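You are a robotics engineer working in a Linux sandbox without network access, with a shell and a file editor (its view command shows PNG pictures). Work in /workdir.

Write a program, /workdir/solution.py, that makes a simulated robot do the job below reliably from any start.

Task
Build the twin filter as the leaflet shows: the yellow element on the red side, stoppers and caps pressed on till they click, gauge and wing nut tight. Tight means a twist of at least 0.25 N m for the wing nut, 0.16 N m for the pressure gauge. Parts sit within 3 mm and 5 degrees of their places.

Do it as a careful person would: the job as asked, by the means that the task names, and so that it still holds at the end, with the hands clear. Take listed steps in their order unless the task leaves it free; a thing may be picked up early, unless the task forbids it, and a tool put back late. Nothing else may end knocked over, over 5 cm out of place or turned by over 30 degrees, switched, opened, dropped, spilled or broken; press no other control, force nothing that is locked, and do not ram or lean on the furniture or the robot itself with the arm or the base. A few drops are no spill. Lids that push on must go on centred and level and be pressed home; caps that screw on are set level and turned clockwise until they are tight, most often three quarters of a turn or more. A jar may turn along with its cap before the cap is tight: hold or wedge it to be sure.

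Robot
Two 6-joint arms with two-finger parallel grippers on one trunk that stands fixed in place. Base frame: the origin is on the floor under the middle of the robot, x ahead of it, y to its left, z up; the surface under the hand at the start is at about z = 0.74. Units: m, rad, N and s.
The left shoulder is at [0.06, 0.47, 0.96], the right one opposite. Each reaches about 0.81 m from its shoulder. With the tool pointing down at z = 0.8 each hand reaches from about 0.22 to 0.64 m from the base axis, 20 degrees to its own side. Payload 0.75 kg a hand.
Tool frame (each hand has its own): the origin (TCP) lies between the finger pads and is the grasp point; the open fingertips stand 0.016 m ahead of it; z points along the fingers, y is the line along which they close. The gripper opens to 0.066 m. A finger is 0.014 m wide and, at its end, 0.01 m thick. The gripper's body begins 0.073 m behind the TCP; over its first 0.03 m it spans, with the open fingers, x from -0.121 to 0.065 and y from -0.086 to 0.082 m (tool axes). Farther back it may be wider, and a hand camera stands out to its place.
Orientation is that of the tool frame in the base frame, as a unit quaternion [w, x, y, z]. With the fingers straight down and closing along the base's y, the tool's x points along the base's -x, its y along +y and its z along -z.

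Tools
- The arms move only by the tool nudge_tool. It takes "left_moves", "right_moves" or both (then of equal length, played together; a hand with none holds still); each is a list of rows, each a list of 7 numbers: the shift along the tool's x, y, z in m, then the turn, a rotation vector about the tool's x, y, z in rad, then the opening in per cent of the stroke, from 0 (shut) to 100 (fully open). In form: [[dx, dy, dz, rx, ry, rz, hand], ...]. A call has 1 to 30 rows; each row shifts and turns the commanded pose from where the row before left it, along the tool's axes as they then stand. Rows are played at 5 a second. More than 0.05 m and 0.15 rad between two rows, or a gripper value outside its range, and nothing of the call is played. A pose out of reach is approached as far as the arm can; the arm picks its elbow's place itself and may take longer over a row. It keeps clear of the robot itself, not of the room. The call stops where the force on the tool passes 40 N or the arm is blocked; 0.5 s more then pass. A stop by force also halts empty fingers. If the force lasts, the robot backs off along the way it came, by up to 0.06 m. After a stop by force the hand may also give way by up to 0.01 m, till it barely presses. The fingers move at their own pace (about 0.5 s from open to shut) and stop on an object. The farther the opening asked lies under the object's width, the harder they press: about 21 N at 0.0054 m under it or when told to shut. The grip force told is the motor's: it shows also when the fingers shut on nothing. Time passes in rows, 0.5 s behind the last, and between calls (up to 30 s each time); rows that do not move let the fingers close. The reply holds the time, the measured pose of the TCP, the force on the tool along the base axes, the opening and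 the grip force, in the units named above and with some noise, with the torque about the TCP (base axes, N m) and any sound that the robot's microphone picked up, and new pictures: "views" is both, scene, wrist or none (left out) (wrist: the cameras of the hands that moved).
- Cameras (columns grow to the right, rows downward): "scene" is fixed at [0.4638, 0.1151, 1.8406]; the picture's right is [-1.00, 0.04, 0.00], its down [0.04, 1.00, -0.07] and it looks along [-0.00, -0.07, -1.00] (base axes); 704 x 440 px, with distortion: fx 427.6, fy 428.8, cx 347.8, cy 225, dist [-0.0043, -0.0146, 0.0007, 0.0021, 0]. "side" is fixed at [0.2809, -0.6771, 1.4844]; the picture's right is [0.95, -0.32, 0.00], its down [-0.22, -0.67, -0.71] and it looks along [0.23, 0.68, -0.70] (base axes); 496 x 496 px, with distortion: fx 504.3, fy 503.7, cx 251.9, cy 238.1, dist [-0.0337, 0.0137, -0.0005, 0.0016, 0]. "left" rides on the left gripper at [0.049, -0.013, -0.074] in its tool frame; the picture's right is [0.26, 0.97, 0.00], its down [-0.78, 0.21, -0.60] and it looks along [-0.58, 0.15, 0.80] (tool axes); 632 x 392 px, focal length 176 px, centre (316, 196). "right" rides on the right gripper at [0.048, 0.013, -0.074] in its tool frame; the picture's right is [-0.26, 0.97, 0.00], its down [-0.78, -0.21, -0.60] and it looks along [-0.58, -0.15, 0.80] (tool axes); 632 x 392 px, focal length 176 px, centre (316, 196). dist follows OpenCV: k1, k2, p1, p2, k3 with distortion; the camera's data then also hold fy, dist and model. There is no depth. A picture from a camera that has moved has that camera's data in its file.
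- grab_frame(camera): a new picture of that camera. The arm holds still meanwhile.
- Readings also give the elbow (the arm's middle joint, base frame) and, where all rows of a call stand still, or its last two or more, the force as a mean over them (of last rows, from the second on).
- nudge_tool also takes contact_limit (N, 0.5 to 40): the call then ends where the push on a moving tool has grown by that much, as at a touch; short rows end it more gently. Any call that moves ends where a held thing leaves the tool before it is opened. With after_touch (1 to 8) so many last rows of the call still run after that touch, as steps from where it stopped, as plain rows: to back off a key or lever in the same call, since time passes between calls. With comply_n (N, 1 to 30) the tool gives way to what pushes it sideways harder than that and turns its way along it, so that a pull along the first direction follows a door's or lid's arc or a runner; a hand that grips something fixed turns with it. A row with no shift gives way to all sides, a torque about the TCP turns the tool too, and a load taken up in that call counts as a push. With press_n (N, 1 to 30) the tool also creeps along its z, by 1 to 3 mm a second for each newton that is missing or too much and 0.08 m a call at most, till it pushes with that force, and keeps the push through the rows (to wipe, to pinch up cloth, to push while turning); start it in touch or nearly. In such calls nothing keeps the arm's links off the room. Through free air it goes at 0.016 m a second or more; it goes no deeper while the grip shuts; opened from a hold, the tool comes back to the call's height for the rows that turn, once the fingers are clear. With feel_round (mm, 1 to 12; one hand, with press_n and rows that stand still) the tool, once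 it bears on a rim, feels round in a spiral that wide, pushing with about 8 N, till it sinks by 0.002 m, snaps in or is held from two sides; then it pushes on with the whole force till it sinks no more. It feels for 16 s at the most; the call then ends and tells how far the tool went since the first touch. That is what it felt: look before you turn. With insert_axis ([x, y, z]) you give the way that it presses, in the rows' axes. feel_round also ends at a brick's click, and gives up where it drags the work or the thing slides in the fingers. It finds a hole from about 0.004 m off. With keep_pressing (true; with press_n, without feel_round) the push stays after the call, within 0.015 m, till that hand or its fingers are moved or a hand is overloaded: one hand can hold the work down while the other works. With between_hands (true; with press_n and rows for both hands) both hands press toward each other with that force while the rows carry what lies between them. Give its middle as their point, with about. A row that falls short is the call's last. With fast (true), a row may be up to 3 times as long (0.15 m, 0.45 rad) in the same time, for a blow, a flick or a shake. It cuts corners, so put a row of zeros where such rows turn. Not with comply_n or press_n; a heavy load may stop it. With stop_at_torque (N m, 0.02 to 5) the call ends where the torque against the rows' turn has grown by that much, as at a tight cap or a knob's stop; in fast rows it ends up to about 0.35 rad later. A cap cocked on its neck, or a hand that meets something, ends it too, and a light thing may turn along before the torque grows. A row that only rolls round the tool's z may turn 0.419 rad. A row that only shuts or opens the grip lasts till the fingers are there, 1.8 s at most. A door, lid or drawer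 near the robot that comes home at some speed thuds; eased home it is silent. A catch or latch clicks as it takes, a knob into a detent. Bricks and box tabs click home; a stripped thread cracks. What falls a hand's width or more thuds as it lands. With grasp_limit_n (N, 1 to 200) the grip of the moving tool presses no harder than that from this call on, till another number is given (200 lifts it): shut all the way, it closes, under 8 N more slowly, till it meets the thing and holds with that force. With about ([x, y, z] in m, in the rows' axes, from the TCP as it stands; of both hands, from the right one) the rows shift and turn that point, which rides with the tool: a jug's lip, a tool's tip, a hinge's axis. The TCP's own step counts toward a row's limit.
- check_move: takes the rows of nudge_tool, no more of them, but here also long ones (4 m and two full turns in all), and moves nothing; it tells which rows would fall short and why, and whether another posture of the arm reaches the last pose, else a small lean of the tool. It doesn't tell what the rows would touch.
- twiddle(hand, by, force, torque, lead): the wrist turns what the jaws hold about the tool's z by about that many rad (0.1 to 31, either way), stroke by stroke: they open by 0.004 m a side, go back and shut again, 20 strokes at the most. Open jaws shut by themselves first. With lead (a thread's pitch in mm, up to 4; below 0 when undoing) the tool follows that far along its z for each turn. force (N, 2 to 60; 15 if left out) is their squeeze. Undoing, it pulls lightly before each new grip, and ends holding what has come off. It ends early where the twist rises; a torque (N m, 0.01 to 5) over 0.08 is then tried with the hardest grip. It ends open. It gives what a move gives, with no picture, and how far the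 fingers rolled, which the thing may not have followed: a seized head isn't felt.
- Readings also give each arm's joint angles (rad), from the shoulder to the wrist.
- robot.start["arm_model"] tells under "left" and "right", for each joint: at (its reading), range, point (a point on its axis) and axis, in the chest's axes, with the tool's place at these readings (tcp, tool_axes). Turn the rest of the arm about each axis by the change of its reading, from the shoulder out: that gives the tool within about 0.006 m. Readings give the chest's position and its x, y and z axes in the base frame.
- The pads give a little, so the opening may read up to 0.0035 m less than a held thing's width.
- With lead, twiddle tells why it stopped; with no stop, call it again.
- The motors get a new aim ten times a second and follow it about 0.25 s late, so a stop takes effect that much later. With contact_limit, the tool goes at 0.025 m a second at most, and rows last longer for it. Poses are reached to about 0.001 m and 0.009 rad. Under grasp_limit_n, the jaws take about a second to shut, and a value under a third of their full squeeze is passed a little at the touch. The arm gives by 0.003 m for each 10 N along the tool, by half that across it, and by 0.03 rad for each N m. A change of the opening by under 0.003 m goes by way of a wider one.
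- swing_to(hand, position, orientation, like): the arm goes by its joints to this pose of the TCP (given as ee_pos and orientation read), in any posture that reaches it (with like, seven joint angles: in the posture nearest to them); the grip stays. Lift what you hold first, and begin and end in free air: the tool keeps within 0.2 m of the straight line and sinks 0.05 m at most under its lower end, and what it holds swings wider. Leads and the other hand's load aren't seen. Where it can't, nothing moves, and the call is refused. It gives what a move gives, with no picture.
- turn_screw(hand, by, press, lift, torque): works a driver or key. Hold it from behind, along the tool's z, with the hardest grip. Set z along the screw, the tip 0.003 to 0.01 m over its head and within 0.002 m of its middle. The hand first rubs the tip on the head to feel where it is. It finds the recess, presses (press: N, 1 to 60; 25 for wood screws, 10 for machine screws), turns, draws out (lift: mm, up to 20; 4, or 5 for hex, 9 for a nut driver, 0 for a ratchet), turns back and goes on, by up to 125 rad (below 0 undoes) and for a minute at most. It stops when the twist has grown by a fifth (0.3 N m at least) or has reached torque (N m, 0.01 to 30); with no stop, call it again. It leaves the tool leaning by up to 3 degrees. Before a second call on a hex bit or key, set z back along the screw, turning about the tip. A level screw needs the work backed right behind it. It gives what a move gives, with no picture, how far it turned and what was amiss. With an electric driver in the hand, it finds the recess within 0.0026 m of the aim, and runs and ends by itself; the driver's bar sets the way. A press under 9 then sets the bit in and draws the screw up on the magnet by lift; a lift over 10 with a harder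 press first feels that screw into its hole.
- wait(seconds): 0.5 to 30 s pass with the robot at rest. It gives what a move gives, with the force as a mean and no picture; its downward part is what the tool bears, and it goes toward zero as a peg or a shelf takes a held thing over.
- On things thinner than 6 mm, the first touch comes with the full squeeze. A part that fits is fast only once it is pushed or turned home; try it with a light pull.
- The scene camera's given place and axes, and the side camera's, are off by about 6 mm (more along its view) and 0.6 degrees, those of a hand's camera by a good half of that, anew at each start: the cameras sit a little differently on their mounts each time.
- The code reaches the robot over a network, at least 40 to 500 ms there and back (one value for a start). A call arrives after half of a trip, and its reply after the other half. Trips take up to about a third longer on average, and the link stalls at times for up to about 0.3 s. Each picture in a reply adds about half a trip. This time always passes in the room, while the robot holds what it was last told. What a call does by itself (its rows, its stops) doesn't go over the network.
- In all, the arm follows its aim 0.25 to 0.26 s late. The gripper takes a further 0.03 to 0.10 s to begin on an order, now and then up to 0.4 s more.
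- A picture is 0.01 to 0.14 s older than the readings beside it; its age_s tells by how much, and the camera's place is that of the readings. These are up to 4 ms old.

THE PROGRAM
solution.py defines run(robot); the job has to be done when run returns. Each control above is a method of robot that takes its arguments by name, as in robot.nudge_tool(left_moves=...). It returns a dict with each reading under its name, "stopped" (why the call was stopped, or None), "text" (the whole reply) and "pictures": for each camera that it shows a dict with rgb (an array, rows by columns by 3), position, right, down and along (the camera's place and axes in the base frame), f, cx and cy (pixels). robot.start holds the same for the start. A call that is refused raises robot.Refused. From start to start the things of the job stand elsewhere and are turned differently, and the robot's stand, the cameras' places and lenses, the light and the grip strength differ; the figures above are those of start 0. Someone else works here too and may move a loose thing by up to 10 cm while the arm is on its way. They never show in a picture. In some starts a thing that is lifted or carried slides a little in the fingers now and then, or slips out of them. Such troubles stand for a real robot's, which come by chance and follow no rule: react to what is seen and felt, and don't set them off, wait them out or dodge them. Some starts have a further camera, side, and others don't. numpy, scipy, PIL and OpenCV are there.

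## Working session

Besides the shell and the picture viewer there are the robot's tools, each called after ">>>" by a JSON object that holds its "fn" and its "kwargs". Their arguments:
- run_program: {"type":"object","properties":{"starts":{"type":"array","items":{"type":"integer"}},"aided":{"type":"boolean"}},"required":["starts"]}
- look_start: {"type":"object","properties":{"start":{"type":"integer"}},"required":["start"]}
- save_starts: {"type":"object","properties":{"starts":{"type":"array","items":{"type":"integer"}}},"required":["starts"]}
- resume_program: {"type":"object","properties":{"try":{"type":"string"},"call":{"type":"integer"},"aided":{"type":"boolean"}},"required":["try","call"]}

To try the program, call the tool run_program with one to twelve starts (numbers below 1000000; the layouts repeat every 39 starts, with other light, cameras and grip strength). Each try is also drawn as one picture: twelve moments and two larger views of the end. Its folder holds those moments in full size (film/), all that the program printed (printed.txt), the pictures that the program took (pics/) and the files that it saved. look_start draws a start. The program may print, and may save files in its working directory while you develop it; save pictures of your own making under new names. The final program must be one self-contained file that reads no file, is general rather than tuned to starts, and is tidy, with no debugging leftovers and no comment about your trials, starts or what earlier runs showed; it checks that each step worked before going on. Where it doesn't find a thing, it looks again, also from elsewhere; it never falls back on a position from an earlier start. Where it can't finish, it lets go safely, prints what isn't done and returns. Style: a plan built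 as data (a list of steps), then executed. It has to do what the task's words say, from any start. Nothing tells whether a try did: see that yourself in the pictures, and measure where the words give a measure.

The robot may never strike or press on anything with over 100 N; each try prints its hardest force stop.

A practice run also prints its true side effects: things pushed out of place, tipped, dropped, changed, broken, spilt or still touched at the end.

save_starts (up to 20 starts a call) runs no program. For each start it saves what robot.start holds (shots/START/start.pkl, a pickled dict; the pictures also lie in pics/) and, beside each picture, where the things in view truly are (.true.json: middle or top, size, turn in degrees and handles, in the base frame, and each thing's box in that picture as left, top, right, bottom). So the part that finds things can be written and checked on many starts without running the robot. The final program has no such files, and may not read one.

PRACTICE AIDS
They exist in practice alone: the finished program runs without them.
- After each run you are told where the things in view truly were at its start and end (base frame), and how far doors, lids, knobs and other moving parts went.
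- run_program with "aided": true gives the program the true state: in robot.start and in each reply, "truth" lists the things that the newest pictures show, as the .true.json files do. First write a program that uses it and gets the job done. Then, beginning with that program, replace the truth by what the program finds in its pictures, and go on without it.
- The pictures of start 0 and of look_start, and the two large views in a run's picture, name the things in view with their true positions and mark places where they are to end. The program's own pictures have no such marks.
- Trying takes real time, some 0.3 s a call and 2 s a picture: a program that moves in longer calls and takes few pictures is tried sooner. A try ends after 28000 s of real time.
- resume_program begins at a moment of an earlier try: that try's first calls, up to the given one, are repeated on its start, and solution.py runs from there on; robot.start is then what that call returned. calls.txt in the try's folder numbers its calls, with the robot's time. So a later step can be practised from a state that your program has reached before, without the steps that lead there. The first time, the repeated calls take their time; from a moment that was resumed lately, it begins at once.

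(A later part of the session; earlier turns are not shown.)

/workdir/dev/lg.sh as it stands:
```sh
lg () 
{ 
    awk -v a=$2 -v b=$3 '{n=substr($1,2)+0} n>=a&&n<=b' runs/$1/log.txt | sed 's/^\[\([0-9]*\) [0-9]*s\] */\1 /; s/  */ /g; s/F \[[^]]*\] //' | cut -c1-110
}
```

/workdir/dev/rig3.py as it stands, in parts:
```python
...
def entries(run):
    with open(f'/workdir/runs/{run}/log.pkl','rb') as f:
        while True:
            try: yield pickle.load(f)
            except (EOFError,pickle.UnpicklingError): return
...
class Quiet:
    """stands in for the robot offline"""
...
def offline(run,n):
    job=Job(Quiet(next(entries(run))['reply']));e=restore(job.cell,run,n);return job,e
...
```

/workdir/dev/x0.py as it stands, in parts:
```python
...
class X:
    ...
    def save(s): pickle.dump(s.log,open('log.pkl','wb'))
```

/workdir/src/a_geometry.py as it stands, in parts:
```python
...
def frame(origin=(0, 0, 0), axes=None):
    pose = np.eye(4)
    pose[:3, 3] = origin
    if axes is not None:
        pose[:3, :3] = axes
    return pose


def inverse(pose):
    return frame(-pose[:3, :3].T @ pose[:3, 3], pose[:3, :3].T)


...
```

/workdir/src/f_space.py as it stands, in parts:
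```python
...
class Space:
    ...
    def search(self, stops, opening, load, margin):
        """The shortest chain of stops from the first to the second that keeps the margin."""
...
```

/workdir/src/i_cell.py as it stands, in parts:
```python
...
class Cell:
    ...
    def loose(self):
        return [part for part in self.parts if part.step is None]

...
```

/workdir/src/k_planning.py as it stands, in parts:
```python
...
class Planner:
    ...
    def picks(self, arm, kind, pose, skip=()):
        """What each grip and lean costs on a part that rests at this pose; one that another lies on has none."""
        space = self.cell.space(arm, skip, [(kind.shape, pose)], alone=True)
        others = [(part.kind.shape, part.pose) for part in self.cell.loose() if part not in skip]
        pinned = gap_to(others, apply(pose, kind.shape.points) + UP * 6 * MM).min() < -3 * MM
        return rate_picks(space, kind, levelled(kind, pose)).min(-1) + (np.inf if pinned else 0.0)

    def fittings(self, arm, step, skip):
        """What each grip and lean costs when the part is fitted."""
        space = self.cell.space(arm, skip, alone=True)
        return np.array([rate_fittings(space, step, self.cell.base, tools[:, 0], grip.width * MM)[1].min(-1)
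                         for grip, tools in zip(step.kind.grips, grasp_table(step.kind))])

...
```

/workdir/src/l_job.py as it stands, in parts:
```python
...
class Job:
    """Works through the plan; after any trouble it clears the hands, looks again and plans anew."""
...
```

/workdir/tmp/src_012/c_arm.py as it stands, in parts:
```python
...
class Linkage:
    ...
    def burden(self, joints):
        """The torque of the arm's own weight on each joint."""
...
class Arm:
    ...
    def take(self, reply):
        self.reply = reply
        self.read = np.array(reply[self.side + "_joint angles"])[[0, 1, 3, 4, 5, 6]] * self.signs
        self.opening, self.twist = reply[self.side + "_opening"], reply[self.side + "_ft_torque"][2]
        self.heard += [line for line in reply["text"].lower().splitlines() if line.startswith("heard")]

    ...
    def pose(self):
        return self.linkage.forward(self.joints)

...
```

View /workdir/tmp/c.png

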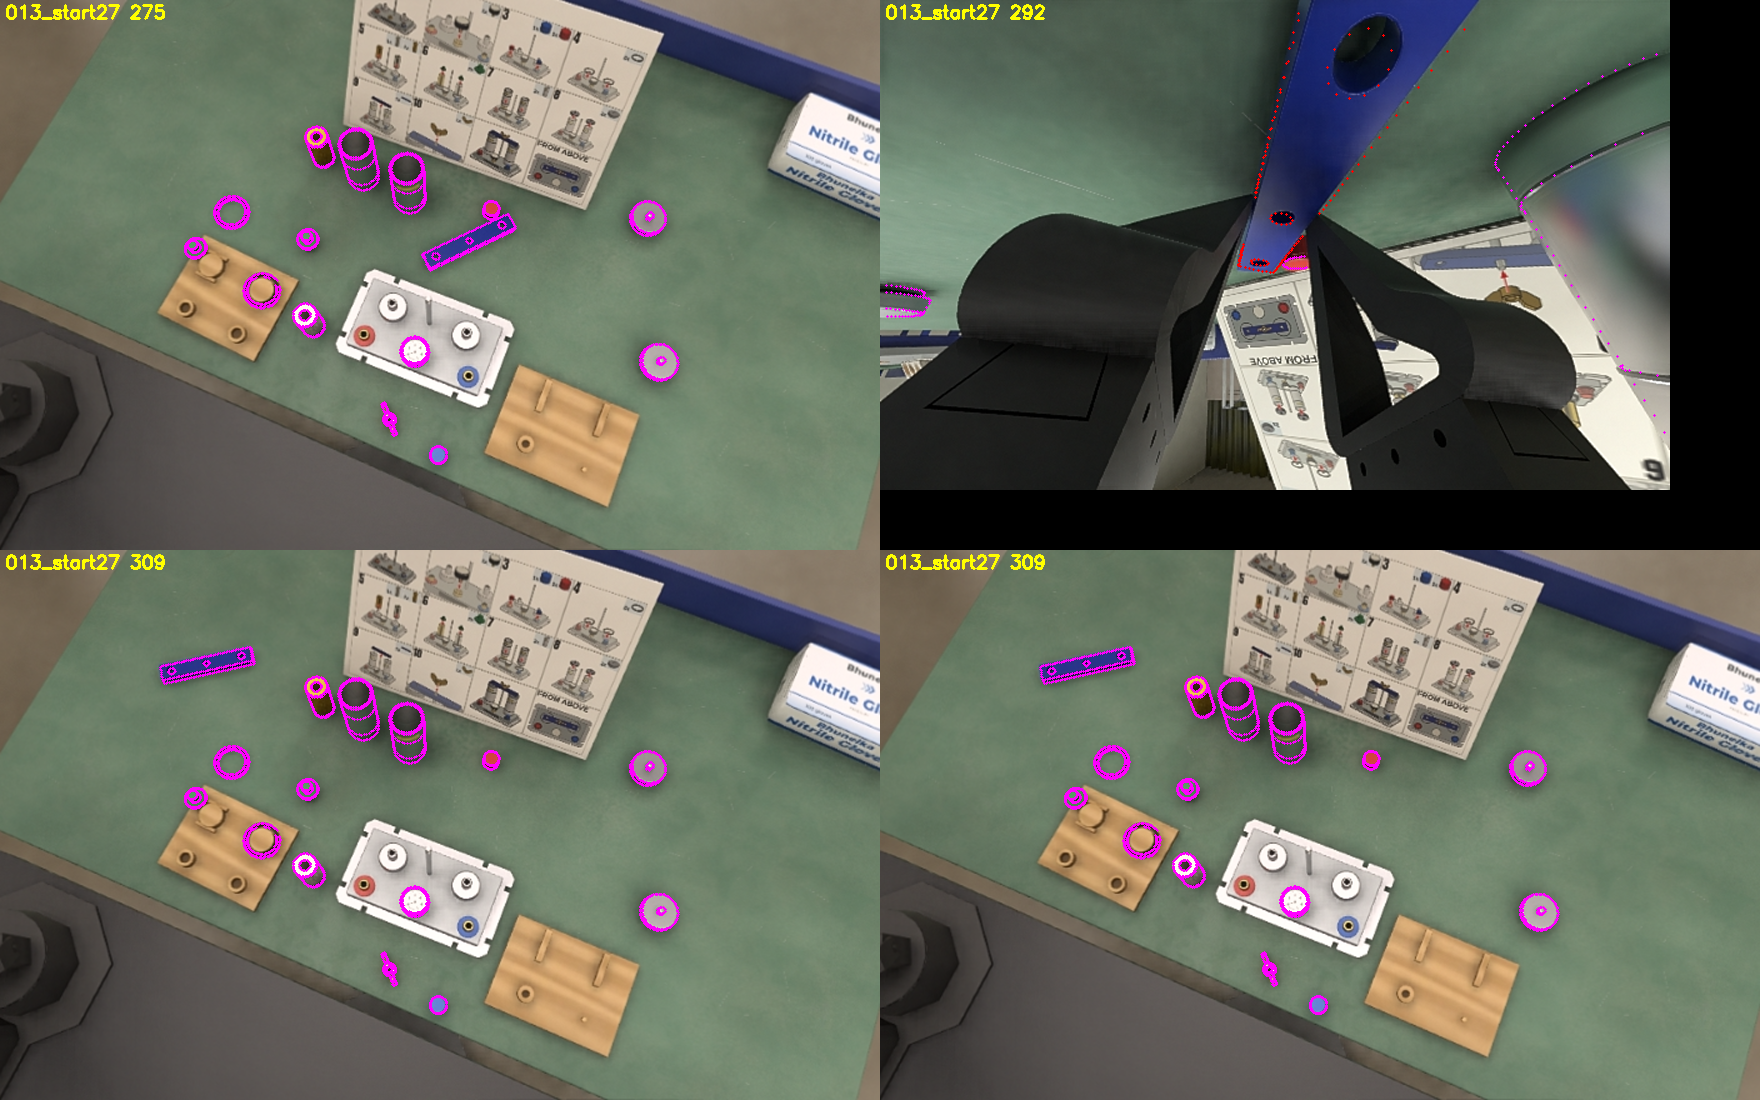

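```bash
cd /workdir; cat > tmp/e1.py <<'E'
import sys; sys.path[:0]=['/workdir/dev','/workdir/src']
from rig3 import *
np.set_printoptions(precision=3,suppress=True)
run='013_start27'
job,e=offline(run,290);c=job.cell;a=c.arms[0]
for e in entries(run):
    if 284<=e['n']<=298:
        x=e['ctx']['left'];r=e['reply'];cmd=x['cmd'].copy()
        for row in e['args']['left_moves']:
            cmd=cmd@frame(row[:3],rot(row[3:6]))
        a.take(r)
        print(e['n'],'cmd',a.nominal.inverse(cmd),'read',a.read,r['left_contact_force'],r['left_ft_torque'])
        if r['stopped']: print([l for l in r['text'].split('\n') if not l.startswith(('left_','right_','chest','truth'))])
        if e['n'] in(290,295):
            for t in r.get('truth',[]): print(t['name'],t['centre'])
E
python tmp/e1.py 2>&1 | cut -c1-420; ls runs/013_start27/film | head -30; tail -5 runs/013_start27/printed.txt | cut -c1-300
```

```text
284 cmd [-0.828  0.972  0.982  0.413  0.644 -0.287] read [-0.831  1.025  0.977  0.412  0.648 -0.288] [9.1, -10.9, -3.7] [0.11, 0.06, 0.03]
285 cmd [-0.828  1.026  0.98   0.427  0.633 -0.302] read [-0.831  1.037  0.977  0.428  0.644 -0.305] [-3.9, 4.3, 2.1] [0.08, 0.11, 0.04]
286 cmd [-0.828  1.03   0.979  0.429  0.63  -0.304] read [-0.831  1.038  0.977  0.429  0.644 -0.307] [-5.5, 5.5, 5.0] [0.06, 0.15, 0.02]
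287 cmd [-0.828  1.033  0.979  0.43   0.627 -0.306] read [-0.831  1.038  0.977  0.429  0.644 -0.307] [-5.1, 5.0, 5.5] [0.11, 0.3, -0.01]
288 cmd [-0.828  1.036  0.978  0.431  0.625 -0.307] read [-0.831  1.04   0.977  0.429  0.644 -0.307] [-11.0, 12.9, 7.6] [-0.07, 0.16, -0.07]
289 cmd [-0.828  1.036  0.978  0.431  0.625 -0.307] read [-0.833  1.042  0.974  0.433  0.644 -0.311] [-10.3, 10.8, 6.5] [0.02, 0.2, 0.01]
290 cmd [-0.828  1.036  0.978  0.431  0.625 -0.307] read [-0.833  1.042  0.974  0.433  0.644 -0.311] [-8.9, 9.2, 6.9] [0.03, 0.18, -0.01]
filter base [0.378, 0.031, 0.832]
seal ring [0.443, 0.396, 0.742]
yellow filter element [0.587, 0.302, 0.777]
polished tube [0.577, 0.144, 0.797]
tube lid [0.688, -0.218, 0.755]
seal ring [0.345, 0.288, 0.76]
white filter element [0.328, 0.196, 0.777]
polished tube [0.583, 0.228, 0.797]
tube lid [0.479, -0.305, 0.755]
blue yoke [0.546, 0.029, 0.746]
green stopper [0.364, 0.412, 0.762]
red port cap [0.606, 0.015, 0.749]
green stopper [0.447, 0.261, 0.753]
blue port cap [0.226, -0.054, 0.749]
wing nut [0.245, 0.031, 0.753]
pressure gauge [0.342, 0.03, 0.792]
291 cmd [-0.829  0.954  0.973  0.413  0.678 -0.282] read [-0.831  1.026  0.972  0.407  0.688 -0.278] [2.2, -2.6, -9.0] [-0.17, -0.14, -0.07]
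292 cmd [-0.829  0.954  0.972  0.411  0.679 -0.28 ] read [-0.831  1.026  0.972  0.407  0.688 -0.278] [3.3, -3.1, -7.6] [-0.13, -0.13, -0.07]
293 cmd [-0.018  0.641  1.685  0.782  0.67  -1.615] read [-0.822  1.023  1.004  0.387  0.539 -0.288] [-7.2, 8.2, -2.1] [-0.14, -0.04, -0.07]
['t: 577.6', "left joints allow a turn about the tool's z of: [3.316, -2.793]", 'stops so far: 1, the hardest at 40 N', 'stopped in row 5 (left hand): the force on the tool passed its limit at 40 N (the readings are from after the stop); the commanded pose is now the measured one']
294 cmd [-0.822  1.023  1.004  0.387  0.539 -0.288] read [-0.822  1.023  1.002  0.389  0.55  -0.286] [-5.6, 5.9, -2.6] [-0.12, 0.03, -0.04]
295 cmd [-0.822  0.885  0.985  0.355  0.61  -0.241] read [-0.826  1.002  0.988  0.361  0.628 -0.244] [-3.8, 4.5, -2.3] [-0.13, -0.16, -0.08]
['t: 580.9', "left joints allow a turn about the tool's z of: [3.316, -2.793]", 'stops so far: 2, the hardest at 40 N', 'stopped in row 9 (left hand): the arm was blocked; the commanded pose is now the measured one']
filter base [0.378, 0.031, 0.832]
seal ring [0.443, 0.396, 0.742]
yellow filter element [0.587, 0.302, 0.777]
polished tube [0.577, 0.144, 0.797]
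tube lid [0.688, -0.218, 0.755]
seal ring [0.345, 0.288, 0.76]
white filter element [0.328, 0.196, 0.777]
polished tube [0.583, 0.228, 0.797]
tube lid [0.479, -0.305, 0.755]
blue yoke [0.546, 0.022, 0.765]
green stopper [0.364, 0.412, 0.762]
red port cap [0.606, 0.015, 0.749]
green stopper [0.447, 0.261, 0.753]
blue port cap [0.226, -0.054, 0.749]
wing nut [0.245, 0.031, 0.753]
pressure gauge [0.342, 0.03, 0.792]
296 cmd [-0.826  1.002  0.988  0.361  0.628 -0.244] read [-0.826  1.002  0.988  0.361  0.628 -0.244] [-4.3, 4.8, -2.1] [-0.14, -0.14, -0.11]
297 cmd [-0.826  0.869  0.962  0.332  0.693 -0.203] read [-0.826  0.908  0.976  0.333  0.688 -0.204] [1.1, -0.9, -7.7] [-0.15, -0.17, -0.08]
298 cmd [ 0.237  0.712  1.539 -0.616  0.779  1.625] read [ 0.236  0.714  1.559 -0.618  0.763  1.634] [2.7, -0.5, -1.5] [0.16, -0.1, 0.09]
00_0s.png
01_82s.png
02_235s.png
03_455s.png
04_683s.png
05_859s.png
06_1160s.png
07_1398s.png
08_1623s.png
09_1750s.png
10_2049s.png
11_2377s.png
Standing back: the left arm was stopped: stopped in row 9 (left hand): the arm was blocked; the commanded pose is now the measured one.
Trying again: the white filter element is not where it was.
Trying again: the green stopper cannot be fitted as it is held.
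Trying again: the left arm was stopped: stopped in row 1 (left hand): the held thing left the tool; the commanded pose is now the measured one.
The twin filter is built.
```

```bash
cd /workdir; cat > tmp/e2.py <<'E'
import sys,glob; sys.path[:0]=['/workdir/dev','/workdir/src']
from rig3 import *
R=[]
for f in sorted(glob.glob('runs/013_*')):
    run=f.split('/')[1];job=Job(Quiet(next(entries(run))['reply']))
    for e in entries(run):
        if e['call']!='nudge_tool' or not e['ctx']: continue
        for a in job.cell.arms:
            rows=e['args'].get(a.side+'_moves')
            if not rows: continue
            x=e['ctx'][a.side];cmd=x['cmd'].copy();c0=a.nominal.inverse(cmd)
            for row in rows: cmd=cmd@frame(row[:3],rot(row[3:6]))
            a.take(e['reply']);c=a.nominal.inverse(cmd)
            R.append((int(run.split('start')[1]),e['n'],a.nominal.burden(a.read)[1],c[1]-a.read[1],a.read[1]-x['read'][1],c[1]-c0[1],a.read[1],x['part'] is not None,len(rows)))
R=np.array(R,float);np.save('tmp/sh.npy',R)
up=R[(R[:,5]<-0.01)]
for lo in np.arange(6,15,.5):
    m=up[(np.abs(up[:,2])>lo)&(np.abs(up[:,2])<=lo+.5)]
    if len(m): print(lo,len(m),np.percentile(-m[:,3]*1e3,[10,50,90,99,100]).round())
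w=up[np.argsort(up[:,3])[:25]]
for r in w: print(int(r[0]),int(r[1]),'load %.1f lag %.0f moved %.0f cmd %.0f q %.2f held %d rows %d'%(r[2],r[3]*1e3,r[4]*1e3,r[5]*1e3,r[6],r[7],r[8]))
E
python tmp/e2.py 2>&1 | cut -c1-200
```

```text
6.0 47 [15. 26. 34. 36. 36.]
6.5 19 [17. 34. 38. 39. 39.]
7.0 22 [ 2. 31. 38. 39. 39.]
7.5 42 [13. 33. 40. 42. 42.]
8.0 57 [ 4. 35. 41. 47. 47.]
8.5 31 [ 2. 32. 42. 46. 48.]
9.0 61 [15. 34. 43. 51. 53.]
9.5 94 [ 6. 35. 45. 49. 50.]
10.0 161 [14. 36. 46. 53. 55.]
10.5 235 [ 17.  38.  48.  56. 200.]
11.0 287 [ 9. 40. 51. 58. 60.]
11.5 145 [22. 48. 56. 62. 62.]
12.0 309 [39. 52. 65. 82. 84.]
12.5 182 [28. 51. 58. 66. 69.]
13.0 156 [ 24.  51.  68. 106. 382.]
13.5 12 [40. 50. 58. 61. 61.]
27 293 load 13.2 lag -382 moved -3 cmd -313 q 1.02 held 1 rows 29
29 726 load 10.9 lag -200 moved -391 cmd -533 q 0.49 held 1 rows 17
27 295 load 13.2 lag -117 moved -21 cmd -138 q 1.00 held 1 rows 9
35 1161 load 13.2 lag -96 moved 62 cmd -10 q 1.09 held 1 rows 3
27 1343 load 12.1 lag -84 moved 0 cmd -43 q 0.79 held 0 rows 3
27 1044 load 12.5 lag -84 moved 0 cmd -51 q 0.84 held 1 rows 3
27 1061 load 12.4 lag -82 moved -4 cmd -13 q 0.82 held 1 rows 3
27 1297 load 12.2 lag -82 moved 0 cmd -44 q 0.79 held 0 rows 3
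27 1353 load 12.3 lag -79 moved 0 cmd -31 q 0.80 held 0 rows 3
27 1278 load 12.4 lag -79 moved -2 cmd -42 q 0.80 held 1 rows 5
27 1268 load 12.2 lag -79 moved -26 cmd -59 q 0.78 held 0 rows 3
27 1252 load 12.2 lag -78 moved 0 cmd -29 q 0.80 held 0 rows 3
16 2189 load 13.3 lag -76 moved 0 cmd -51 q 1.03 held 1 rows 3
27 1283 load 12.3 lag -75 moved -3 cmd -45 q 0.80 held 1 rows 5
16 2284 load 13.1 lag -75 moved -17 cmd -73 q 0.99 held 1 rows 3
27 1037 load 12.5 lag -75 moved 0 cmd -53 q 0.83 held 1 rows 3
27 1324 load 12.1 lag -74 moved -15 cmd -51 q 0.78 held 0 rows 3
27 1098 load 12.2 lag -74 moved -10 cmd -56 q 0.79 held 1 rows 3
27 1059 load 12.4 lag -74 moved -7 cmd -46 q 0.82 held 1 rows 3
16 2181 load 13.4 lag -73 moved 0 cmd -47 q 1.05 held 1 rows 3
16 2251 load 13.1 lag -73 moved -13 cmd -19 q 0.97 held 1 rows 3
27 1347 load 12.2 lag -73 moved 0 cmd -42 q 0.80 held 1 rows 3
16 2201 load 13.2 lag -72 moved -16 cmd -19 q 1.00 held 1 rows 3
27 291 load 13.2 lag -72 moved -16 cmd -82 q 1.03 held 1 rows 6
27 1340 load 12.0 lag -72 moved -42 cmd -58 q 0.76 held 0 rows 19
```

```bash
cd /workdir; for s in 24 35 18 12; do echo "== $s"; grep -E "DONE" runs/013_start$s/log.txt | sed -E 's/^\[([0-9]+) [0-9]+s\] DONE (.{22}).*(true.*|not in view.*)/\1 \2 \3/; s/  +/ /g' | cut -c1-100; done
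```

```text
== 24
231 screw in the pressure true [-0.3 -0.4 0.2] tilt 0 ([0.338, -0.156], 59.0)
291 press the red cap on t true [-0.5 0.4 0.5] tilt 0 ([0.338, -0.156], 59.0)
323 press the blue cap on true [-0.7 -0.3 0.5] tilt 0 ([0.338, -0.156], 59.0)
352 lay a seal ring on the true [106.1 113.8 -30.3] tilt 0 ([0.338, -0.156], 59.0)
421 lay a seal ring on the true [ 0.5 0.2 -0.3] tilt 0 ([0.338, -0.156], 59.0)
614 lay a seal ring on the true [ 0.5 -0.1 -0.3] tilt 0 ([0.24, -0.199], 76.0)
651 set the yellow element true [ 0. -0.3 0.5] tilt 0 ([0.24, -0.199], 76.0)
689 set the white element true [ 0.5 -0.1 0.5] tilt 0 ([0.24, -0.199], 76.0)
717 press a stopper into t true [ 0. -0.3 0.5] tilt 0 ([0.24, -0.199], 76.0)
754 press a stopper into t true [ 0.5 -0.1 0.5] tilt 0 ([0.24, -0.199], 76.0)
797 set a tube on the red true [ 1. -0.1 -0.3] tilt 0 ([0.24, -0.199], 76.0)
881 set a tube on the blue true [ 0.5 -0.1 -0.3] tilt 0 ([0.24, -0.199], 76.0)
914 put a lid on the red s true [ 1. -0.1 0.2] tilt 0 ([0.24, -0.199], 76.0)
940 put a lid on the blue true [ 0.7 -1.1 0.2] tilt 0 ([0.24, -0.199], 76.0)
1129 lay the yoke over the true [-0.2 -0.3 0.2] tilt 0 ([0.24, -0.199], 76.0)
1393 screw on the wing nut true [ 0.5 0.9 -0.3] tilt 0 ([0.241, -0.199], 76.0)
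== 35
292 screw in the pressure true [-0.4 -0. 0.2] tilt 0 ([0.421, -0.009], -91.0)
336 press the red cap on t true [-0.4 -0.4 0.5] tilt 0 ([0.421, -0.009], -91.0)
372 press the blue cap on true [-0.4 0.4 0.5] tilt 0 ([0.421, -0.009], -91.0)
438 lay a seal ring on the true [-0.3 0.2 -0.3] tilt 0 ([0.421, -0.009], -91.0)
462 lay a seal ring on the true [-116.3 0.2 -0.3] tilt 0 ([0.421, -0.009], -91.0)
530 lay a seal ring on the true [ 0.7 0.2 -0.3] tilt 0 ([0.421, -0.009], -91.0)
575 set the yellow element true [-0.3 -0.8 0.5] tilt 0 ([0.421, -0.009], -91.0)
634 set the white element true [0.7 0.2 0.5] tilt 0 ([0.421, -0.009], -91.0)
663 press a stopper into t true [-0.3 0.2 0.5] tilt 0 ([0.421, -0.009], -91.0)
719 press a stopper into t true [-0.3 -0.8 0.5] tilt 0 ([0.421, -0.009], -91.0)
774 set a tube on the red true [ 0.7 0.2 -0.3] tilt 0 ([0.421, -0.009], -91.0)
874 set a tube on the blue true [-0.3 -0.8 -0.3] tilt 0 ([0.421, -0.009], -91.0)
906 put a lid on the red s true [-0.3 0.2 0.2] tilt 0 ([0.421, -0.009], -91.0)
939 put a lid on the blue true [-1.3 0.2 0.2] tilt 0 ([0.421, -0.009], -91.0)
983 lay the yoke over the true [0.7 1.2 0.2] tilt 0 ([0.421, -0.009], -91.0)
1427 screw on the wing nut true [-0.3 0.2 -0.3] tilt 0 ([0.417, -0.011], -91.0)
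== 18
349 screw in the pressure true [-0.4 -0.1 0.2] tilt 0 ([0.367, -0.023], -41.0)
387 press the red cap on t true [ 0.8 -0.1 0.5] tilt 0 ([0.366, -0.023], -41.0)
426 press the blue cap on true [-0.2 -0.2 0.5] tilt 0 ([0.367, -0.027], -41.0)
473 lay a seal ring on the true [ 0.4 -0.3 -0.3] tilt 0 ([0.367, -0.027], -41.0)
545 lay a seal ring on the true [ 1.3 -0.7 -0.3] tilt 0 ([0.366, -0.027], -41.0)
584 set the yellow element true [-0.3 0.5 0.5] tilt 0 ([0.366, -0.027], -41.0)
621 set the white element true [ 0.6 -1.3 0.5] tilt 0 ([0.366, -0.027], -41.0)
649 press a stopper into t true [1.1 0.4 0.5] tilt 0 ([0.366, -0.027], -41.0)
680 press a stopper into t true [-0.1 -0.6 0.5] tilt 0 ([0.366, -0.027], -41.0)
725 set a tube on the red true [ 0.5 1.1 -0.3] tilt 0 ([0.366, -0.027], -41.0)
767 set a tube on the blue true [-0.1 -0.6 -0.3] tilt 0 ([0.366, -0.027], -41.0)
795 put a lid on the red s true [0.5 1.1 0.2] tilt 0 ([0.366, -0.027], -41.0)
830 put a lid on the blue true [0.7 0.1 0.2] tilt 0 ([0.366, -0.027], -41.0)
901 lay the yoke over the true [0.6 1.3 0.2] tilt 0 ([0.366, -0.027], -41.0)
1175 screw on the wing nut true [-0.5 0.6 -0.3] tilt 0 ([0.366, -0.029], -42.0)
== 12
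423 screw in the pressure true [0.1 0.9 0.2] tilt 0 ([0.39, 0.104], -95.0)
459 press the red cap on t true [-0.1 -0.3 0.5] tilt 0 ([0.39, 0.104], -95.0)
491 press the blue cap on true [-0.6 1. 0.5] tilt 0 ([0.39, 0.104], -95.0)
540 lay a seal ring on the true [ 0.3 -0.8 -0.3] tilt 0 ([0.391, 0.104], -95.0)
593 lay a seal ring on the true [-0.4 0.3 -0.3] tilt 0 ([0.391, 0.104], -95.0)
633 set the yellow element true [-0.7 -0.9 0.5] tilt 0 ([0.391, 0.104], -95.0)
669 set the white element true [0.6 0.4 0.5] tilt 0 ([0.391, 0.104], -95.0)
697 press a stopper into t true [ 0.3 -0.8 0.5] tilt 0 ([0.391, 0.104], -95.0)
767 press a stopper into t true [-0.3 -0.7 0.5] tilt 0 ([0.391, 0.104], -95.0)
900 set a tube on the red true [ 0.2 0.2 -0.3] tilt 0 ([0.391, 0.104], -95.0)
948 set a tube on the blue true [-0.4 0.3 -0.3] tilt 0 ([0.391, 0.104], -95.0)
984 put a lid on the red s true [0.2 0.2 0.2] tilt 0 ([0.391, 0.104], -95.0)
1015 put a lid on the blue true [-0.4 0.3 0.2] tilt 0 ([0.391, 0.104], -95.0)
1064 lay the yoke over the true [0.4 0.3 0.2] tilt 0 ([0.391, 0.104], -95.0)
1373 screw on the wing nut true [ 0.7 0.3 -0.3] tilt 0 ([0.389, 0.108], -94.0)
```

```bash
cd /workdir; source dev/lg.sh; lg 013_start24 546 560 | cut -c1-100; echo; lg 013_start35 784 800| cut -c1-100; cd dev; python pics.py 013_start24 545 554 013_start35 786 790
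```

```text
546 to 16 [-0.7 -0.2 16.3] tilt 0.2 op 52.5 
547 to 13 [ 0.2 -0.3 14.8] tilt 0.2 op 52.5 
548 to 10 [ 0.9 -0.2 11.8] tilt 0.4 op 52.3 
549 to 7 [ 0.7 0.3 10.9] tilt 0.3 op 52.3 
550 to 4 [ 1.2 0.3 10.7] tilt 0.5 op 52.3 
550 STUCK
552 held 0.59 210 SLID [ 1.1 0.1 -0.7 -2.6 23.1 2. ] op 52.4
552 base 0.25 275 [-5.4 0.5 -1.1 0. 0.1 0.5]
552 base 0.48 315 [-10.3 -4.5 -0.5 -0. -0. 1.9]
552 hover [ 3.5 -6.5 15.3] tilt 24.7 op 52.4 true [ 3.8 -6.7 14.7] tilt 25
553 TEXT ['stopped in row 9 (right hand): the held thing left the tool; the commanded pose is now th
553 TROUBLE the right arm was stopped: stopped in row 9 (right hand): the held thing left the tool; 
560 scene base 0.21 [-6.6 -4.9 -0.1 -0. 0. 0.1]

784 at grasp 0 [-1.4 -0.4 -1.8 0.2 0.1 -0. ]
786 gripped 49.2 force 33.7
788 held 0.63 225 False [ 1.3 0.2 0.7 0.1 0.5 -0.1] op 49.2
790 held 0.65 225 False [ 0.8 0.1 0.5 0.1 -0.1 -0.1] op 49.2
790 base 0.00 0 [0. 0. 0. 0. 0. 0.]
790 base 0.00 0 [0. 0. 0. 0. 0. 0.]
790 TROUBLE the base is not where it was
796 to 5 [-0.7 -0. 3.8] tilt 0.1 op 49.2 
797 to 2 [ 0.7 -0.5 1.1] tilt 0.1 op 49.2 
798 to -1 [ 1.7 -0.1 0.3] tilt 0.3 op 49.2 
799 to -4 [ 0.8 -0.4 -0. ] tilt 0.2 op 49.2 
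ok
```

View /workdir/tmp/c.png

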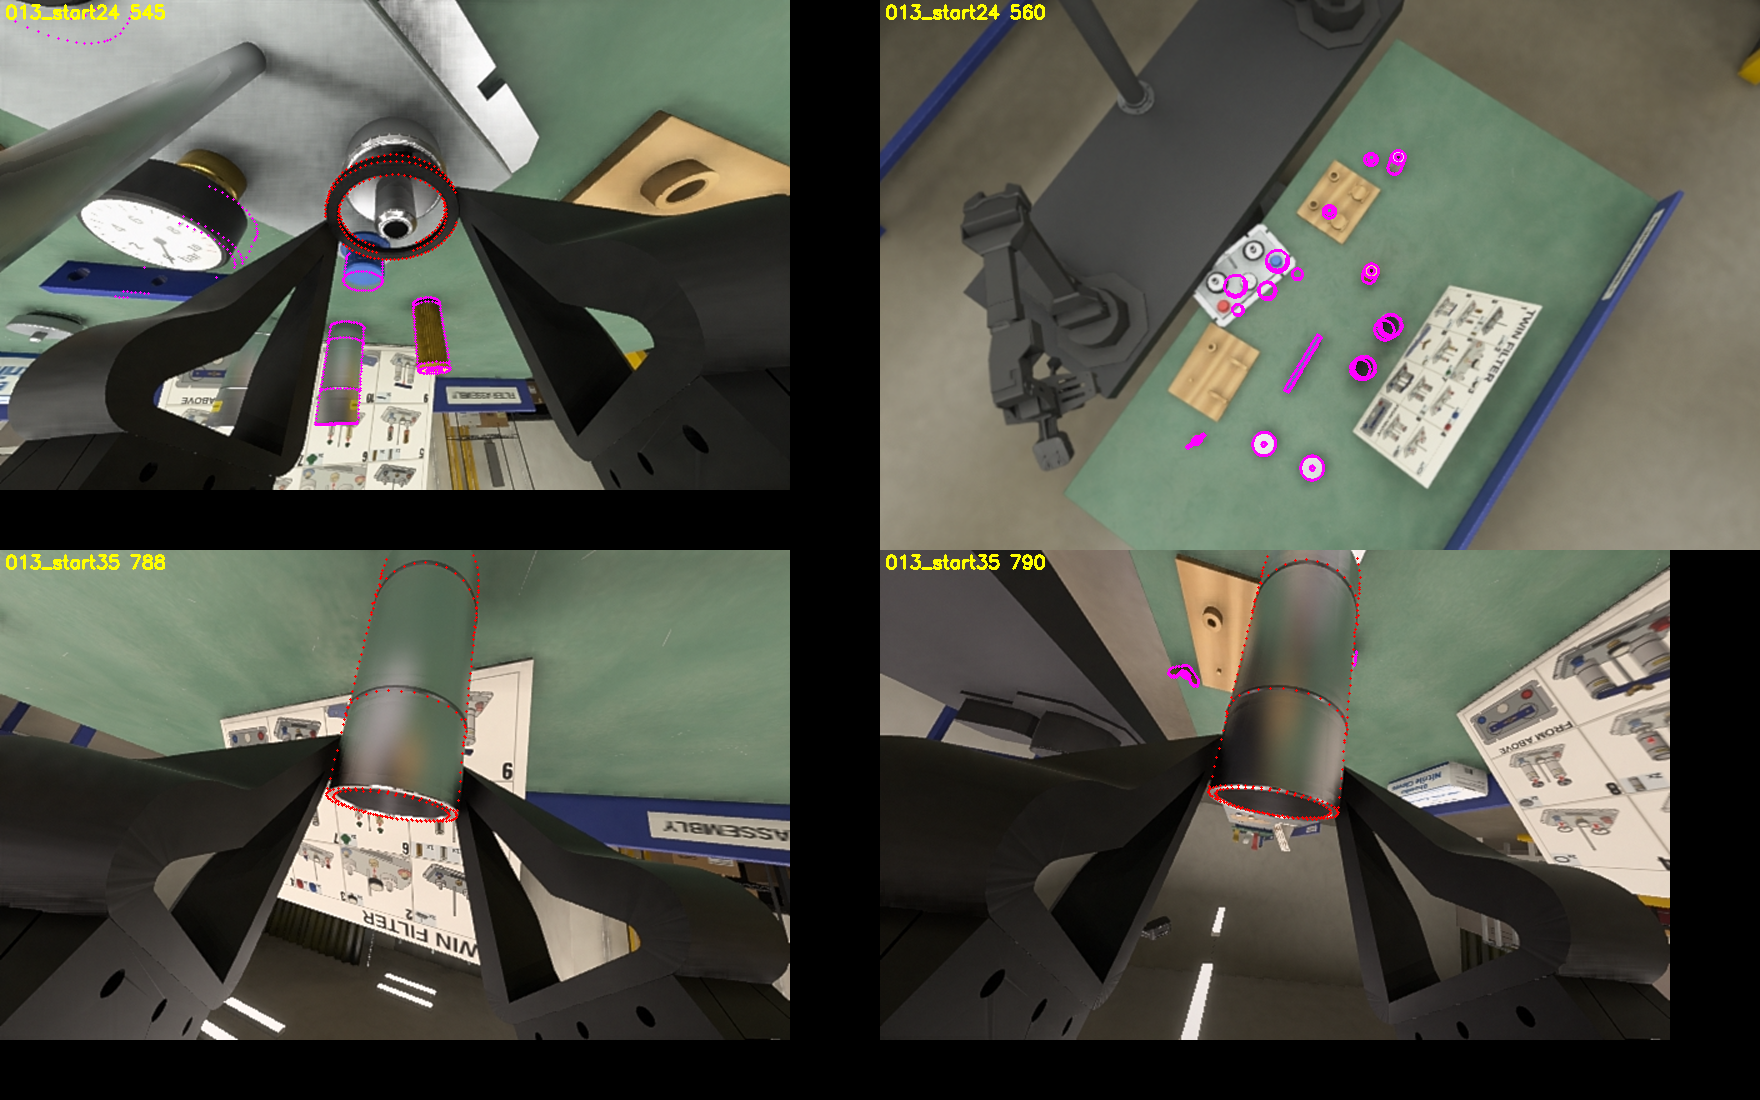

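```bash
cd /workdir; source dev/lg.sh; lg 013_start24 941 1090 | grep -vE "grasp [0-9]|scene base" | cut -c1-100 | head -60; echo;  lg 013_start24 362 369 | cut -c1-100; lg 013_start24 803 811| cut -c1-100
```

```text
942 MOVE lay the yoke over the rod and the lids | right blue yoke cost 0.1 cpu 127
944 sight 0.67 158 sur 6 False [ 0.2 -1.7 1.7 -0.6 0.9 -0.3]
946 sight 0.77 150 sur 3 True [ 2.1 -3.7 2.8 0.2 -3.7 0. ]
948 sight 0.78 150 sur 1 True [-2.6 -0.8 -0.3 0.1 3.6 0. ]
953 TROUBLE the yoke had to be pushed over
971 found blue yoke 1.12 [ 495. -280. 753.] tilt 1 true-est [-1. -3. 0.] tilt 90
971 STOCK missing []
971 MOVE lay the yoke over the rod and the lids | right blue yoke cost 0.1 cpu 133
973 sight 0.71 159 sur 2 False [ 0.9 -0.5 1.4 -0.2 -0.2 0. ]
975 sight 0.68 150 sur 2 False [-0.7 -1.9 0.7 -0.2 0.1 0. ]
982 TROUBLE the yoke had to be pushed over
1004 found blue yoke 1.22 [ 509. -280. 752.] tilt 0 true-est [-1. -2. 1.] tilt 90
1004 STOCK missing []
1004 MOVE lay the yoke over the rod and the lids | right blue yoke cost 0.1 cpu 140
1006 sight 0.69 162 sur 4 False [ 0.4 -0.6 1.7 -0.3 0.7 -0.1]
1008 sight 0.71 150 sur 13 False [ 0.4 -1.7 0.6 -0.1 -1.5 0.1]
1013 TROUBLE the yoke had to be pushed over
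1032 found blue yoke 1.21 [ 523. -278. 753.] tilt 0 true-est [-1. -4. 0.] tilt 90
1032 STOCK missing []
1032 MOVE lay the yoke over the rod and the lids | right blue yoke cost 0.1 cpu 149
1034 sight 0.65 158 sur 4 False [ 1.4 -1.7 1.5 -0.4 0.1 -0.2]
1036 sight 0.72 150 sur 13 False [ 0.7 -1.2 1.2 0.1 -1.5 0.1]
1042 TROUBLE the yoke had to be pushed over
1063 found blue yoke 1.21 [ 539. -276. 751.] tilt 1 true-est [-2. -3. 2.] tilt 90
1063 STOCK missing []
1063 MOVE lay the yoke over the rod and the lids | right blue yoke cost 0.1 cpu 158
1065 sight 0.69 158 sur 7 False [ 0.3 -2.2 1.8 -0.5 0.9 -0.1]
1067 sight 0.76 150 sur 2 True [ 1.7 -3.7 2. 0.6 -4. 0.2]
1069 sight 0.77 152 sur 1 True [-1.8 -0.2 0.8 -0.7 3.8 -0.1]
1074 TROUBLE the yoke had to be pushed over

364 at grasp 1.5 [ 0.7 0. 0.3 0.2 -0.1 0.2]
366 gripped 51.8 force 32.1
368 held 0.75 227 False [ 0.2 -0.1 -0.8 -0. -0.1 -0. ] op 51.8
368 TROUBLE the right arm finds no free way
803 sight 0.54 229 sur 1 False [-0.2 0. 0.1 -0.2 0.1 -0. ]
803 grasp 0 lean 30 az 2 cost 1.5
807 at grasp 0 [-0.5 1.3 -0.7 0. -0. 0. ]
809 gripped 48.6 force 31.5
810 TEXT ['stopped in row 7 (right hand): the held thing left the tool; the commanded pose is now th
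810 TROUBLE the right arm was stopped: stopped in row 7 (right hand): the held thing left the tool; 
```

```bash
cd /workdir; source dev/lg.sh; lg 013_start12 699 740 | cut -c1-100;lg 013_start12 768 840 | grep -vE "grasp [0-9]|scene base" | cut -c1-100
```

```text
699 MOVE press a stopper into the white element | left green stopper cost 1.6 cpu 79
699 grasp 0 lean -50 az 0 cost 1.6
701 sight 0.53 156 sur 2 False [-0.8 1.8 -0.8 0.1 0.4 1.6]
701 upended 0.44 153 merits 2.8 1.6
701 grasp 0 lean -50 az 0 cost 1.7
703 sight 0.55 142 sur 1 False [ 0.5 0.1 -0.7 -0. 0. -0.2]
703 upended 0.46 135 merits 3.0 1.7
703 grasp 0 lean -50 az 0 cost 1.6
708 at grasp 3 [ 0. 0.1 -2.5 0.1 -0.2 -0.1]
710 gripped 0.0 force 25.9
711 TROUBLE the jaws did not close on the green stopper
714 scene base 0.74 [ 0.4 1.3 -0.1 -0. 0. 0. ]
731 weak green stopper 0.26 507/254 None true-est [21. 9. -1.] tilt 0 WRONG
731 found green stopper 1.03 [298. 373. 753.] tilt 3 true-est [-0. 0. 1.] tilt 0
731 STOCK missing []
731 MOVE press a stopper into the white element | left green stopper cost 0.9 cpu 90
731 grasp 0 lean -10 az 4 cost 0.9
733 sight 0.56 146 sur 3 False [-0.4 -0.7 -1.3 1.6 -0.2 0. ]
733 upended 0.59 142 merits 3.0 3.4
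733 grasp 0 lean -10 az 2 cost 1.1
735 sight 0.52 137 sur 2 False [-0.4 0.4 -0.9 0.6 1.1 -0. ]
735 upended 0.51 132 merits 2.6 2.1
735 grasp 0 lean -10 az 3 cost 1.1
739 at grasp 1.5 [-0.8 0.6 -0.3 -0.1 0.1 0. ]
770 MOVE set a tube on the red side | left polished tube cost 0.5 cpu 94
772 sight 0.54 255 sur 4 False [-0.4 1.5 -1.2 0.1 0.5 0. ]
774 sight 0.55 251 sur 1 False [-0.3 -1.4 -0.1 -0.1 0.1 0. ]
779 gripped 49.3 force 33.0
780 TEXT ['stopped in row 7 (left hand): the held thing left the tool; the commanded pose is now the
780 TROUBLE the left arm was stopped: stopped in row 7 (left hand): the held thing left the tool; th
801 found polished tube 0.88 [293. 49. 798.] tilt 0 true-est [ 0. 1. -0.] tilt 0
801 STOCK missing []
801 MOVE set a tube on the red side | left polished tube cost 0.5 cpu 107
803 sight 0.55 254 sur 3 False [-0.2 -0. -1.5 -0.3 0. 0. ]
805 sight 0.56 251 sur 1 False [-0.2 0.1 -0.7 0.1 0.1 -0. ]
811 gripped 48.8 force 32.5
812 TEXT ['stopped in row 7 (left hand): the held thing left the tool; the commanded pose is now the
812 TROUBLE the left arm was stopped: stopped in row 7 (left hand): the held thing left the tool; th
832 found polished tube 0.87 [295. 50. 796.] tilt 1 true-est [0. 1. 1.] tilt 0
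832 STOCK missing []
832 MOVE set a tube on the red side | left polished tube cost 0.5 cpu 118
834 sight 0.51 257 sur 5 False [-1.4 0.4 -0.6 -0.3 0.9 0. ]
836 sight 0.56 252 sur 1 False [ 0.8 -0.8 -0.1 -0.1 -0. 0. ]
```

```bash
cd /workdir; cat > tmp/e3.py <<'E'
import re,glob,sys
key=sys.argv[1]
for f in sorted(glob.glob('/workdir/runs/01[1-9]*/log.txt')):
    on=False;cur=''
    for l in open(f):
        if 'MOVE' in l:
            if cur: print(cur[:230])
            on=key in l.split('|')[1];cur=f.split('/')[-2][1:].replace('_start','/')+' '+l.split()[0][1:] if on else ''
        if not on: continue
        if m:=re.search(r'grasp (\d+) lean (\S+)',l): g=f' g{m[1]} l{m[2]}'
        if m:=re.search(r'at grasp \S+ \[(.*?)\]',l): g+=' miss(%s)'%','.join(m[1].split()[:2])
        if m:=re.search(r'gripped (\S+) force (\S+)',l): cur+=g+f' {m[1]} F{m[2]}'
        if m:=re.search(r'held \S+ \d+ (\S+) \[(.*?)\]',l):
            v=[float(x) for x in m[2].split()]
            if m[1]=='SLID' or cur.count('|')<2: cur+=' |%s%.0f,%.0f,%.0f'%('S' if m[1]=='SLID' else '',v[0],v[2],v[4])
        if 'TROUBLE' in l: cur+=' !!'+l.split()[0][1:]+l.split('TROUBLE')[1][-75:].strip()[:30]
    if cur: print(cur[:230])
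E
python tmp/e3.py tube\ cost | cut -c1-150
```

```text
12/10 464 g0 l30 miss(-0.5,-0.3) 49.3 F32.7 |1,-0,0 |1,-0,0
12/10 512 g0 l10 miss(0.1,0.1) 48.7 F33.3 |0,-1,-0 |0,-0,-0
12/11 634 g0 l30 miss(-1.3,0.) 49.3 F25.1 |0,0,0 |0,-0,0
12/11 678 g0 l50 miss(-0.2,-0.4) 49.1 F24.8 |0,0,0 |1,-0,0
12/13 705 g0 l20 miss(-0.1,1.5) 49.2 F32.8 |1,0,0 |1,0,0
12/13 755 g0 l30 miss(0.4,0.2) 48.8 F32.5 |2,0,0 |1,-0,0
13/12 770 g0 l0 miss(-0.2,-0.2) 49.3 F33.0 !!780: the held thing left the tool
13/12 801 g0 l0 miss(0.2,0.1) 48.8 F32.5 !!812: the held thing left the tool
13/12 832 g0 l0 miss(0.4,0.1) 48.8 F33.0 |-1,-1,-0 |-0,-1,-0
13/12 902 g0 l10 miss(-0.4,-0.2) 49.2 F32.9 |-1,-2,-0 |-1,-2,-0
13/18 683 g0 l20 miss(0.3,1.1) 49.1 F33.4 |1,1,0 |1,0,0
13/18 727 g0 l30 miss(1.,-0.) 49.0 F33.0 |0,0,0 |0,1,-0
13/2 594 g0 l0 miss(-0.1,-0.2) 49.1 F32.4 |1,-1,0 |1,-1,0
13/2 634 g0 l0 miss(-0.4,0.2) 49.1 F33.1 |0,-1,0 |1,-1,0
13/24 756 g0 l10 miss(-0.,0.8) 49.1 F32.0 |-0,-2,-0 |-0,-2,-0
13/24 799 g0 l30 miss(-0.5,1.3) 48.6 F31.5 !!810: the held thing left the tool
13/24 834 g0 l30 miss(-0.3,0.8) 48.7 F32.1 |0,-1,1 |2,2,0
13/27 325 g0 l10 miss(1.9,-0.7) 49.0 F23.7 |0,0,0 |0,-2,-0
13/27 792 g0 l0 miss(1.3,-0.5) 48.6 F23.7 |0,-2,0 |0,-2,0
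13/27 842 g0 l20 miss(0.7,-0.4) 49.4 F23.9 |1,-0,0 |1,0,0
13/29 295 g0 l20 miss(0.4,-0.2) 48.9 F33.3 |0,1,0 |1,0,0
13/29 714 g0 l20 miss(0.8,0.9) 49.5 F32.5 |1,-0,1 !!726: the held thing left the tool
13/29 748 g0 l-30 miss(-0.4,0.7) 48.8 F32.8 |-0,-1,-1 |-0,-1,-1
13/35 722 g0 l30 miss(1.5,2.5) 49.0 F32.6 |2,-1,1 |1,-2,0
13/35 777 g0 l40 miss(-1.4,-0.4) 49.2 F33.7 |1,1,0 |1,0,-0 !!790the base is not where it was
13/35 820 g0 l-30 miss(1.1,1.1) 49.0 F33.1 |-0,0,-0 |-0,-0,-0
13/37 381 g0 l10 miss(-1.1,0.1) 48.6 F33.2 |1,0,-0 |1,0,-0
13/37 405 g0 l0 miss(1.8,-0.2) 48.5 F32.4 |-0,-1,-0 |-1,-1,-0
13/37 429 g0 l0 miss(-0.5,-0.4) 48.7 F33.1 |1,-1,0 |-0,-0,0
13/37 455 g0 l0 miss(0.3,1.2) 48.4 F32.6 |0,-1,0 |0,-1,0
13/37 481 g0 l0 miss(-1.,-0.8) 48.8 F33.3 |1,-1,0 |-0,-1,-0
13/37 504 g0 l0 miss(-0.7,-0.1) 48.3 F33.0 |1,-1,0 |-0,-0,-0
13/37 530 g0 l0 miss(0.6,-0.9) 48.5 F32.8 |0,-1,0 |-0,-1,0
13/37 554 g0 l0 miss(0.1,-0.6) 48.8 F33.2 |-0,-1,0 |-1,-1,-0
13/37 578 g0 l0 miss(0.1,0.6) 48.2 F32.9 |0,-0,0 |0,0,0
13/37 601 g0 l0 miss(-0.,0.8) 48.8 F33.4 |1,-1,0 |1,-1,0
```

```bash
cd /workdir; source dev/lg.sh; lg 013_start29 720 900 | grep -vE "scene base| to -?[0-9]|held 0|base 0|hover|sight" | cut -c1-110 | head -40; cat tmp/plan.py
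```

```text
721 at grasp 0 [ 0.8 0.9 0.2 0. -0.2 0.2]
723 gripped 49.5 force 32.5
726 TEXT ['stopped in row 11 (left hand): the held thing left the tool; the commanded pose is now the measured
726 TROUBLE the left arm was stopped: stopped in row 11 (left hand): the held thing left the tool; the command
748 found polished tube 0.80 [461. 28. 786.] tilt 68 true-est [-0. 2. -0.] tilt 67
748 STOCK missing []
748 MOVE set a tube on the red side | right polished tube cost 1.8 cpu 99
748 grasp 0 lean -30 az 12 cost 1.8
750 grasp 0 lean -30 az 12 cost 1.9
752 grasp 0 lean -30 az 12 cost 1.8
757 at grasp 1.5 [-0.4 0.7 -0.1 -0. 0.2 0.1]
759 gripped 48.8 force 32.8
801 inspect 0.57 134 False [ 0.1 -0.1 0. 0.3 0.1 -0. ]
801 DONE set a tube on the red side true [-0.3 1.2 -0.3] tilt 0 ([0.382, 0.03], -91.0)
804 MOVE set a tube on the blue side | None None cost inf cpu 105
804 TROUBLE no hand can get at the polished tube
823 STOCK missing []
823 MOVE set a tube on the blue side | None None cost inf cpu 109
823 TROUBLE no hand can get at the polished tube
840 STOCK missing []
840 MOVE set a tube on the blue side | None None cost inf cpu 112
840 TROUBLE no hand can get at the polished tube
857 STOCK missing []
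857 MOVE set a tube on the blue side | None None cost inf cpu 115
857 TROUBLE no hand can get at the polished tube
874 STOCK missing []
874 MOVE set a tube on the blue side | None None cost inf cpu 118
874 TROUBLE no hand can get at the polished tube
894 STOCK missing []
894 MOVE set a tube on the blue side | None None cost inf cpu 121
894 TROUBLE no hand can get at the polished tube
import sys,json; sys.path[:0]=['/workdir/dev','/workdir/src']
from data import *
from l_job import *
def layout(n):
    s=pickle.load(open(f'shots/{n}/start.pkl','rb'));T=json.load(open(f'shots/{n}/pics/000_scene.true.json'))['things']
    for c in('left','right','side'):
        try: U=json.load(open(f'shots/{n}/pics/000_{c}.true.json'))['things']
        except FileNotFoundError: continue
        T+=[u for u in U if not any(t['name']==u['name'] and t['centre']==u['centre'] for t in T)]
    cell=Cell(R0(s));cell.base=truth_pose(T[0])
    f=f'tmp/fix{n}.pkl'
    if not os.path.exists(f):
        pic=Picture(s['pictures']['scene']);seen=locate([pic],BASE,cell.base,spread(12,1),tries=3000).pose
        pickle.dump([upright(cell.base@inverse(seen)@scan(pic,sh,a,(-120*DEG,-60*DEG),4).pose) for sh,a in((LEAFLET,(.54,.88,-.3,.3)),(BOARDS[0],(.24,.56,.08,.48)),(BOARDS[1],(.24,.56,-.48,-.08)))],open(f,'wb'))
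    cell.fixtures=list(zip((LEAFLET,*BOARDS),pickle.load(open(f,'rb'))))
    for a in cell.arms: a.read=cell.parked(a)
    for t in T[1:]:
        k=K[t['name']];P=frame(np.array(t['centre'])-UP*k.height*MM/2,rot_z(t['yaw']*DEG));P[2,3]=max(P[2,3],TABLE)
        if t['tilt']>40: P=shifted(resting(k,t['tilt']*DEG,t['yaw']*DEG),(*t['centre'][:2],TABLE+(.009 if t['foot_top_z'][0]>.745 else 0)))
        cell.parts.append(as_part(k,[],Fit(P,spread(1,1),1,1)))
    cell.table=SPOTS[...,0]>pickle.load(open('tmp/edge.pkl','rb'))[n]
    return cell
def sim(n,upto=99):
    cell=layout(n);pl=Planner(cell);out=[];t0=time.process_time()
    for i,st in enumerate(PLAN[:upto]):
        if not any(p.kind.name==st.kind.name for p in cell.loose()): out.append('-');continue
        for k in range(6):
            m=pl.next_move(st)
            if not np.isfinite(m.cost): out.append(f'FAIL({st.kind.name})');break
            if m.part.kind is EDGEWISE_YOKE: out.append('topple%.0f'%m.cost);m.part.kind=YOKE;continue
            if m.place is None:
                m.part.step,m.part.on_base=st,st.seat;cell.move_base(cell.base);out.append(m.arm.side[0]+'%.0f'%m.cost);break
            out.append('[%s%s %s %.0f]'%('' if m.part.kind is st.kind else 'BLOCK ',m.part.kind.name.split()[-1],m.arm.side[0],m.cost));m.part.pose=m.place
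    print(n,'%.0fs'%(time.process_time()-t0),*out,flush=True)
    return cell,pl
if __name__=='__main__':
  for n in map(int,sys.argv[1:]): sim(n)
```

```bash
cd /workdir; cat > tmp/e4.py <<'E'
import sys; sys.path[:0]=['/workdir/dev','/workdir/src']
from rig3 import *
job,e=offline('013_start29',804);c=job.cell;pl=job.planner
p=[p for p in c.loose() if p.kind is TUBE][0]
print((p.pose[:3,3]*1e3).round(),p.pose[:3,2].round(2).tolist())
for q in c.loose(): print(q.kind.name,(q.middle*1e3).round(),end='; ')
for a in c.arms:
    r=pl.picks(a,TUBE,p.pose,[p]);print(a.side,[[int(round(l/DEG)) for l,v in zip(LEANS,row) if np.isfinite(v)] for row in r])
    f=pl.fittings(a,PLAN[10],[p]);print(' fit',[[int(round(l/DEG)) for l,v in zip(LEANS,row) if np.isfinite(v)] for row in f])
E
python tmp/e4.py
```

```text
[504.  60. 764.] [-0.74, -0.55, 0.38]
blue yoke [ 391. -358.  753.]; tube lid [ 538. -387.  754.]; tube lid [ 535. -177.  754.]; wing nut [ 313. -405.  750.]; polished tube [461.  28. 786.]; left [[], []]
 fit [[-80, -70, -60, -50, -40, -30, -20, 20, 30, 40, 50, 60, 70, 80, 90], [-70, -60, -50, -40, -30, 30, 40, 50, 60, 70, 80]]
right [[], []]
 fit [[-80, -70, -60, -50, -40, -30, -20, -10, 10, 20, 30, 40, 50, 60, 70, 80, 90], [-70, -60, -50, -40, -30, -20, -10, 0, 10, 20, 30, 40, 50, 60, 70, 80, 90]]
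```

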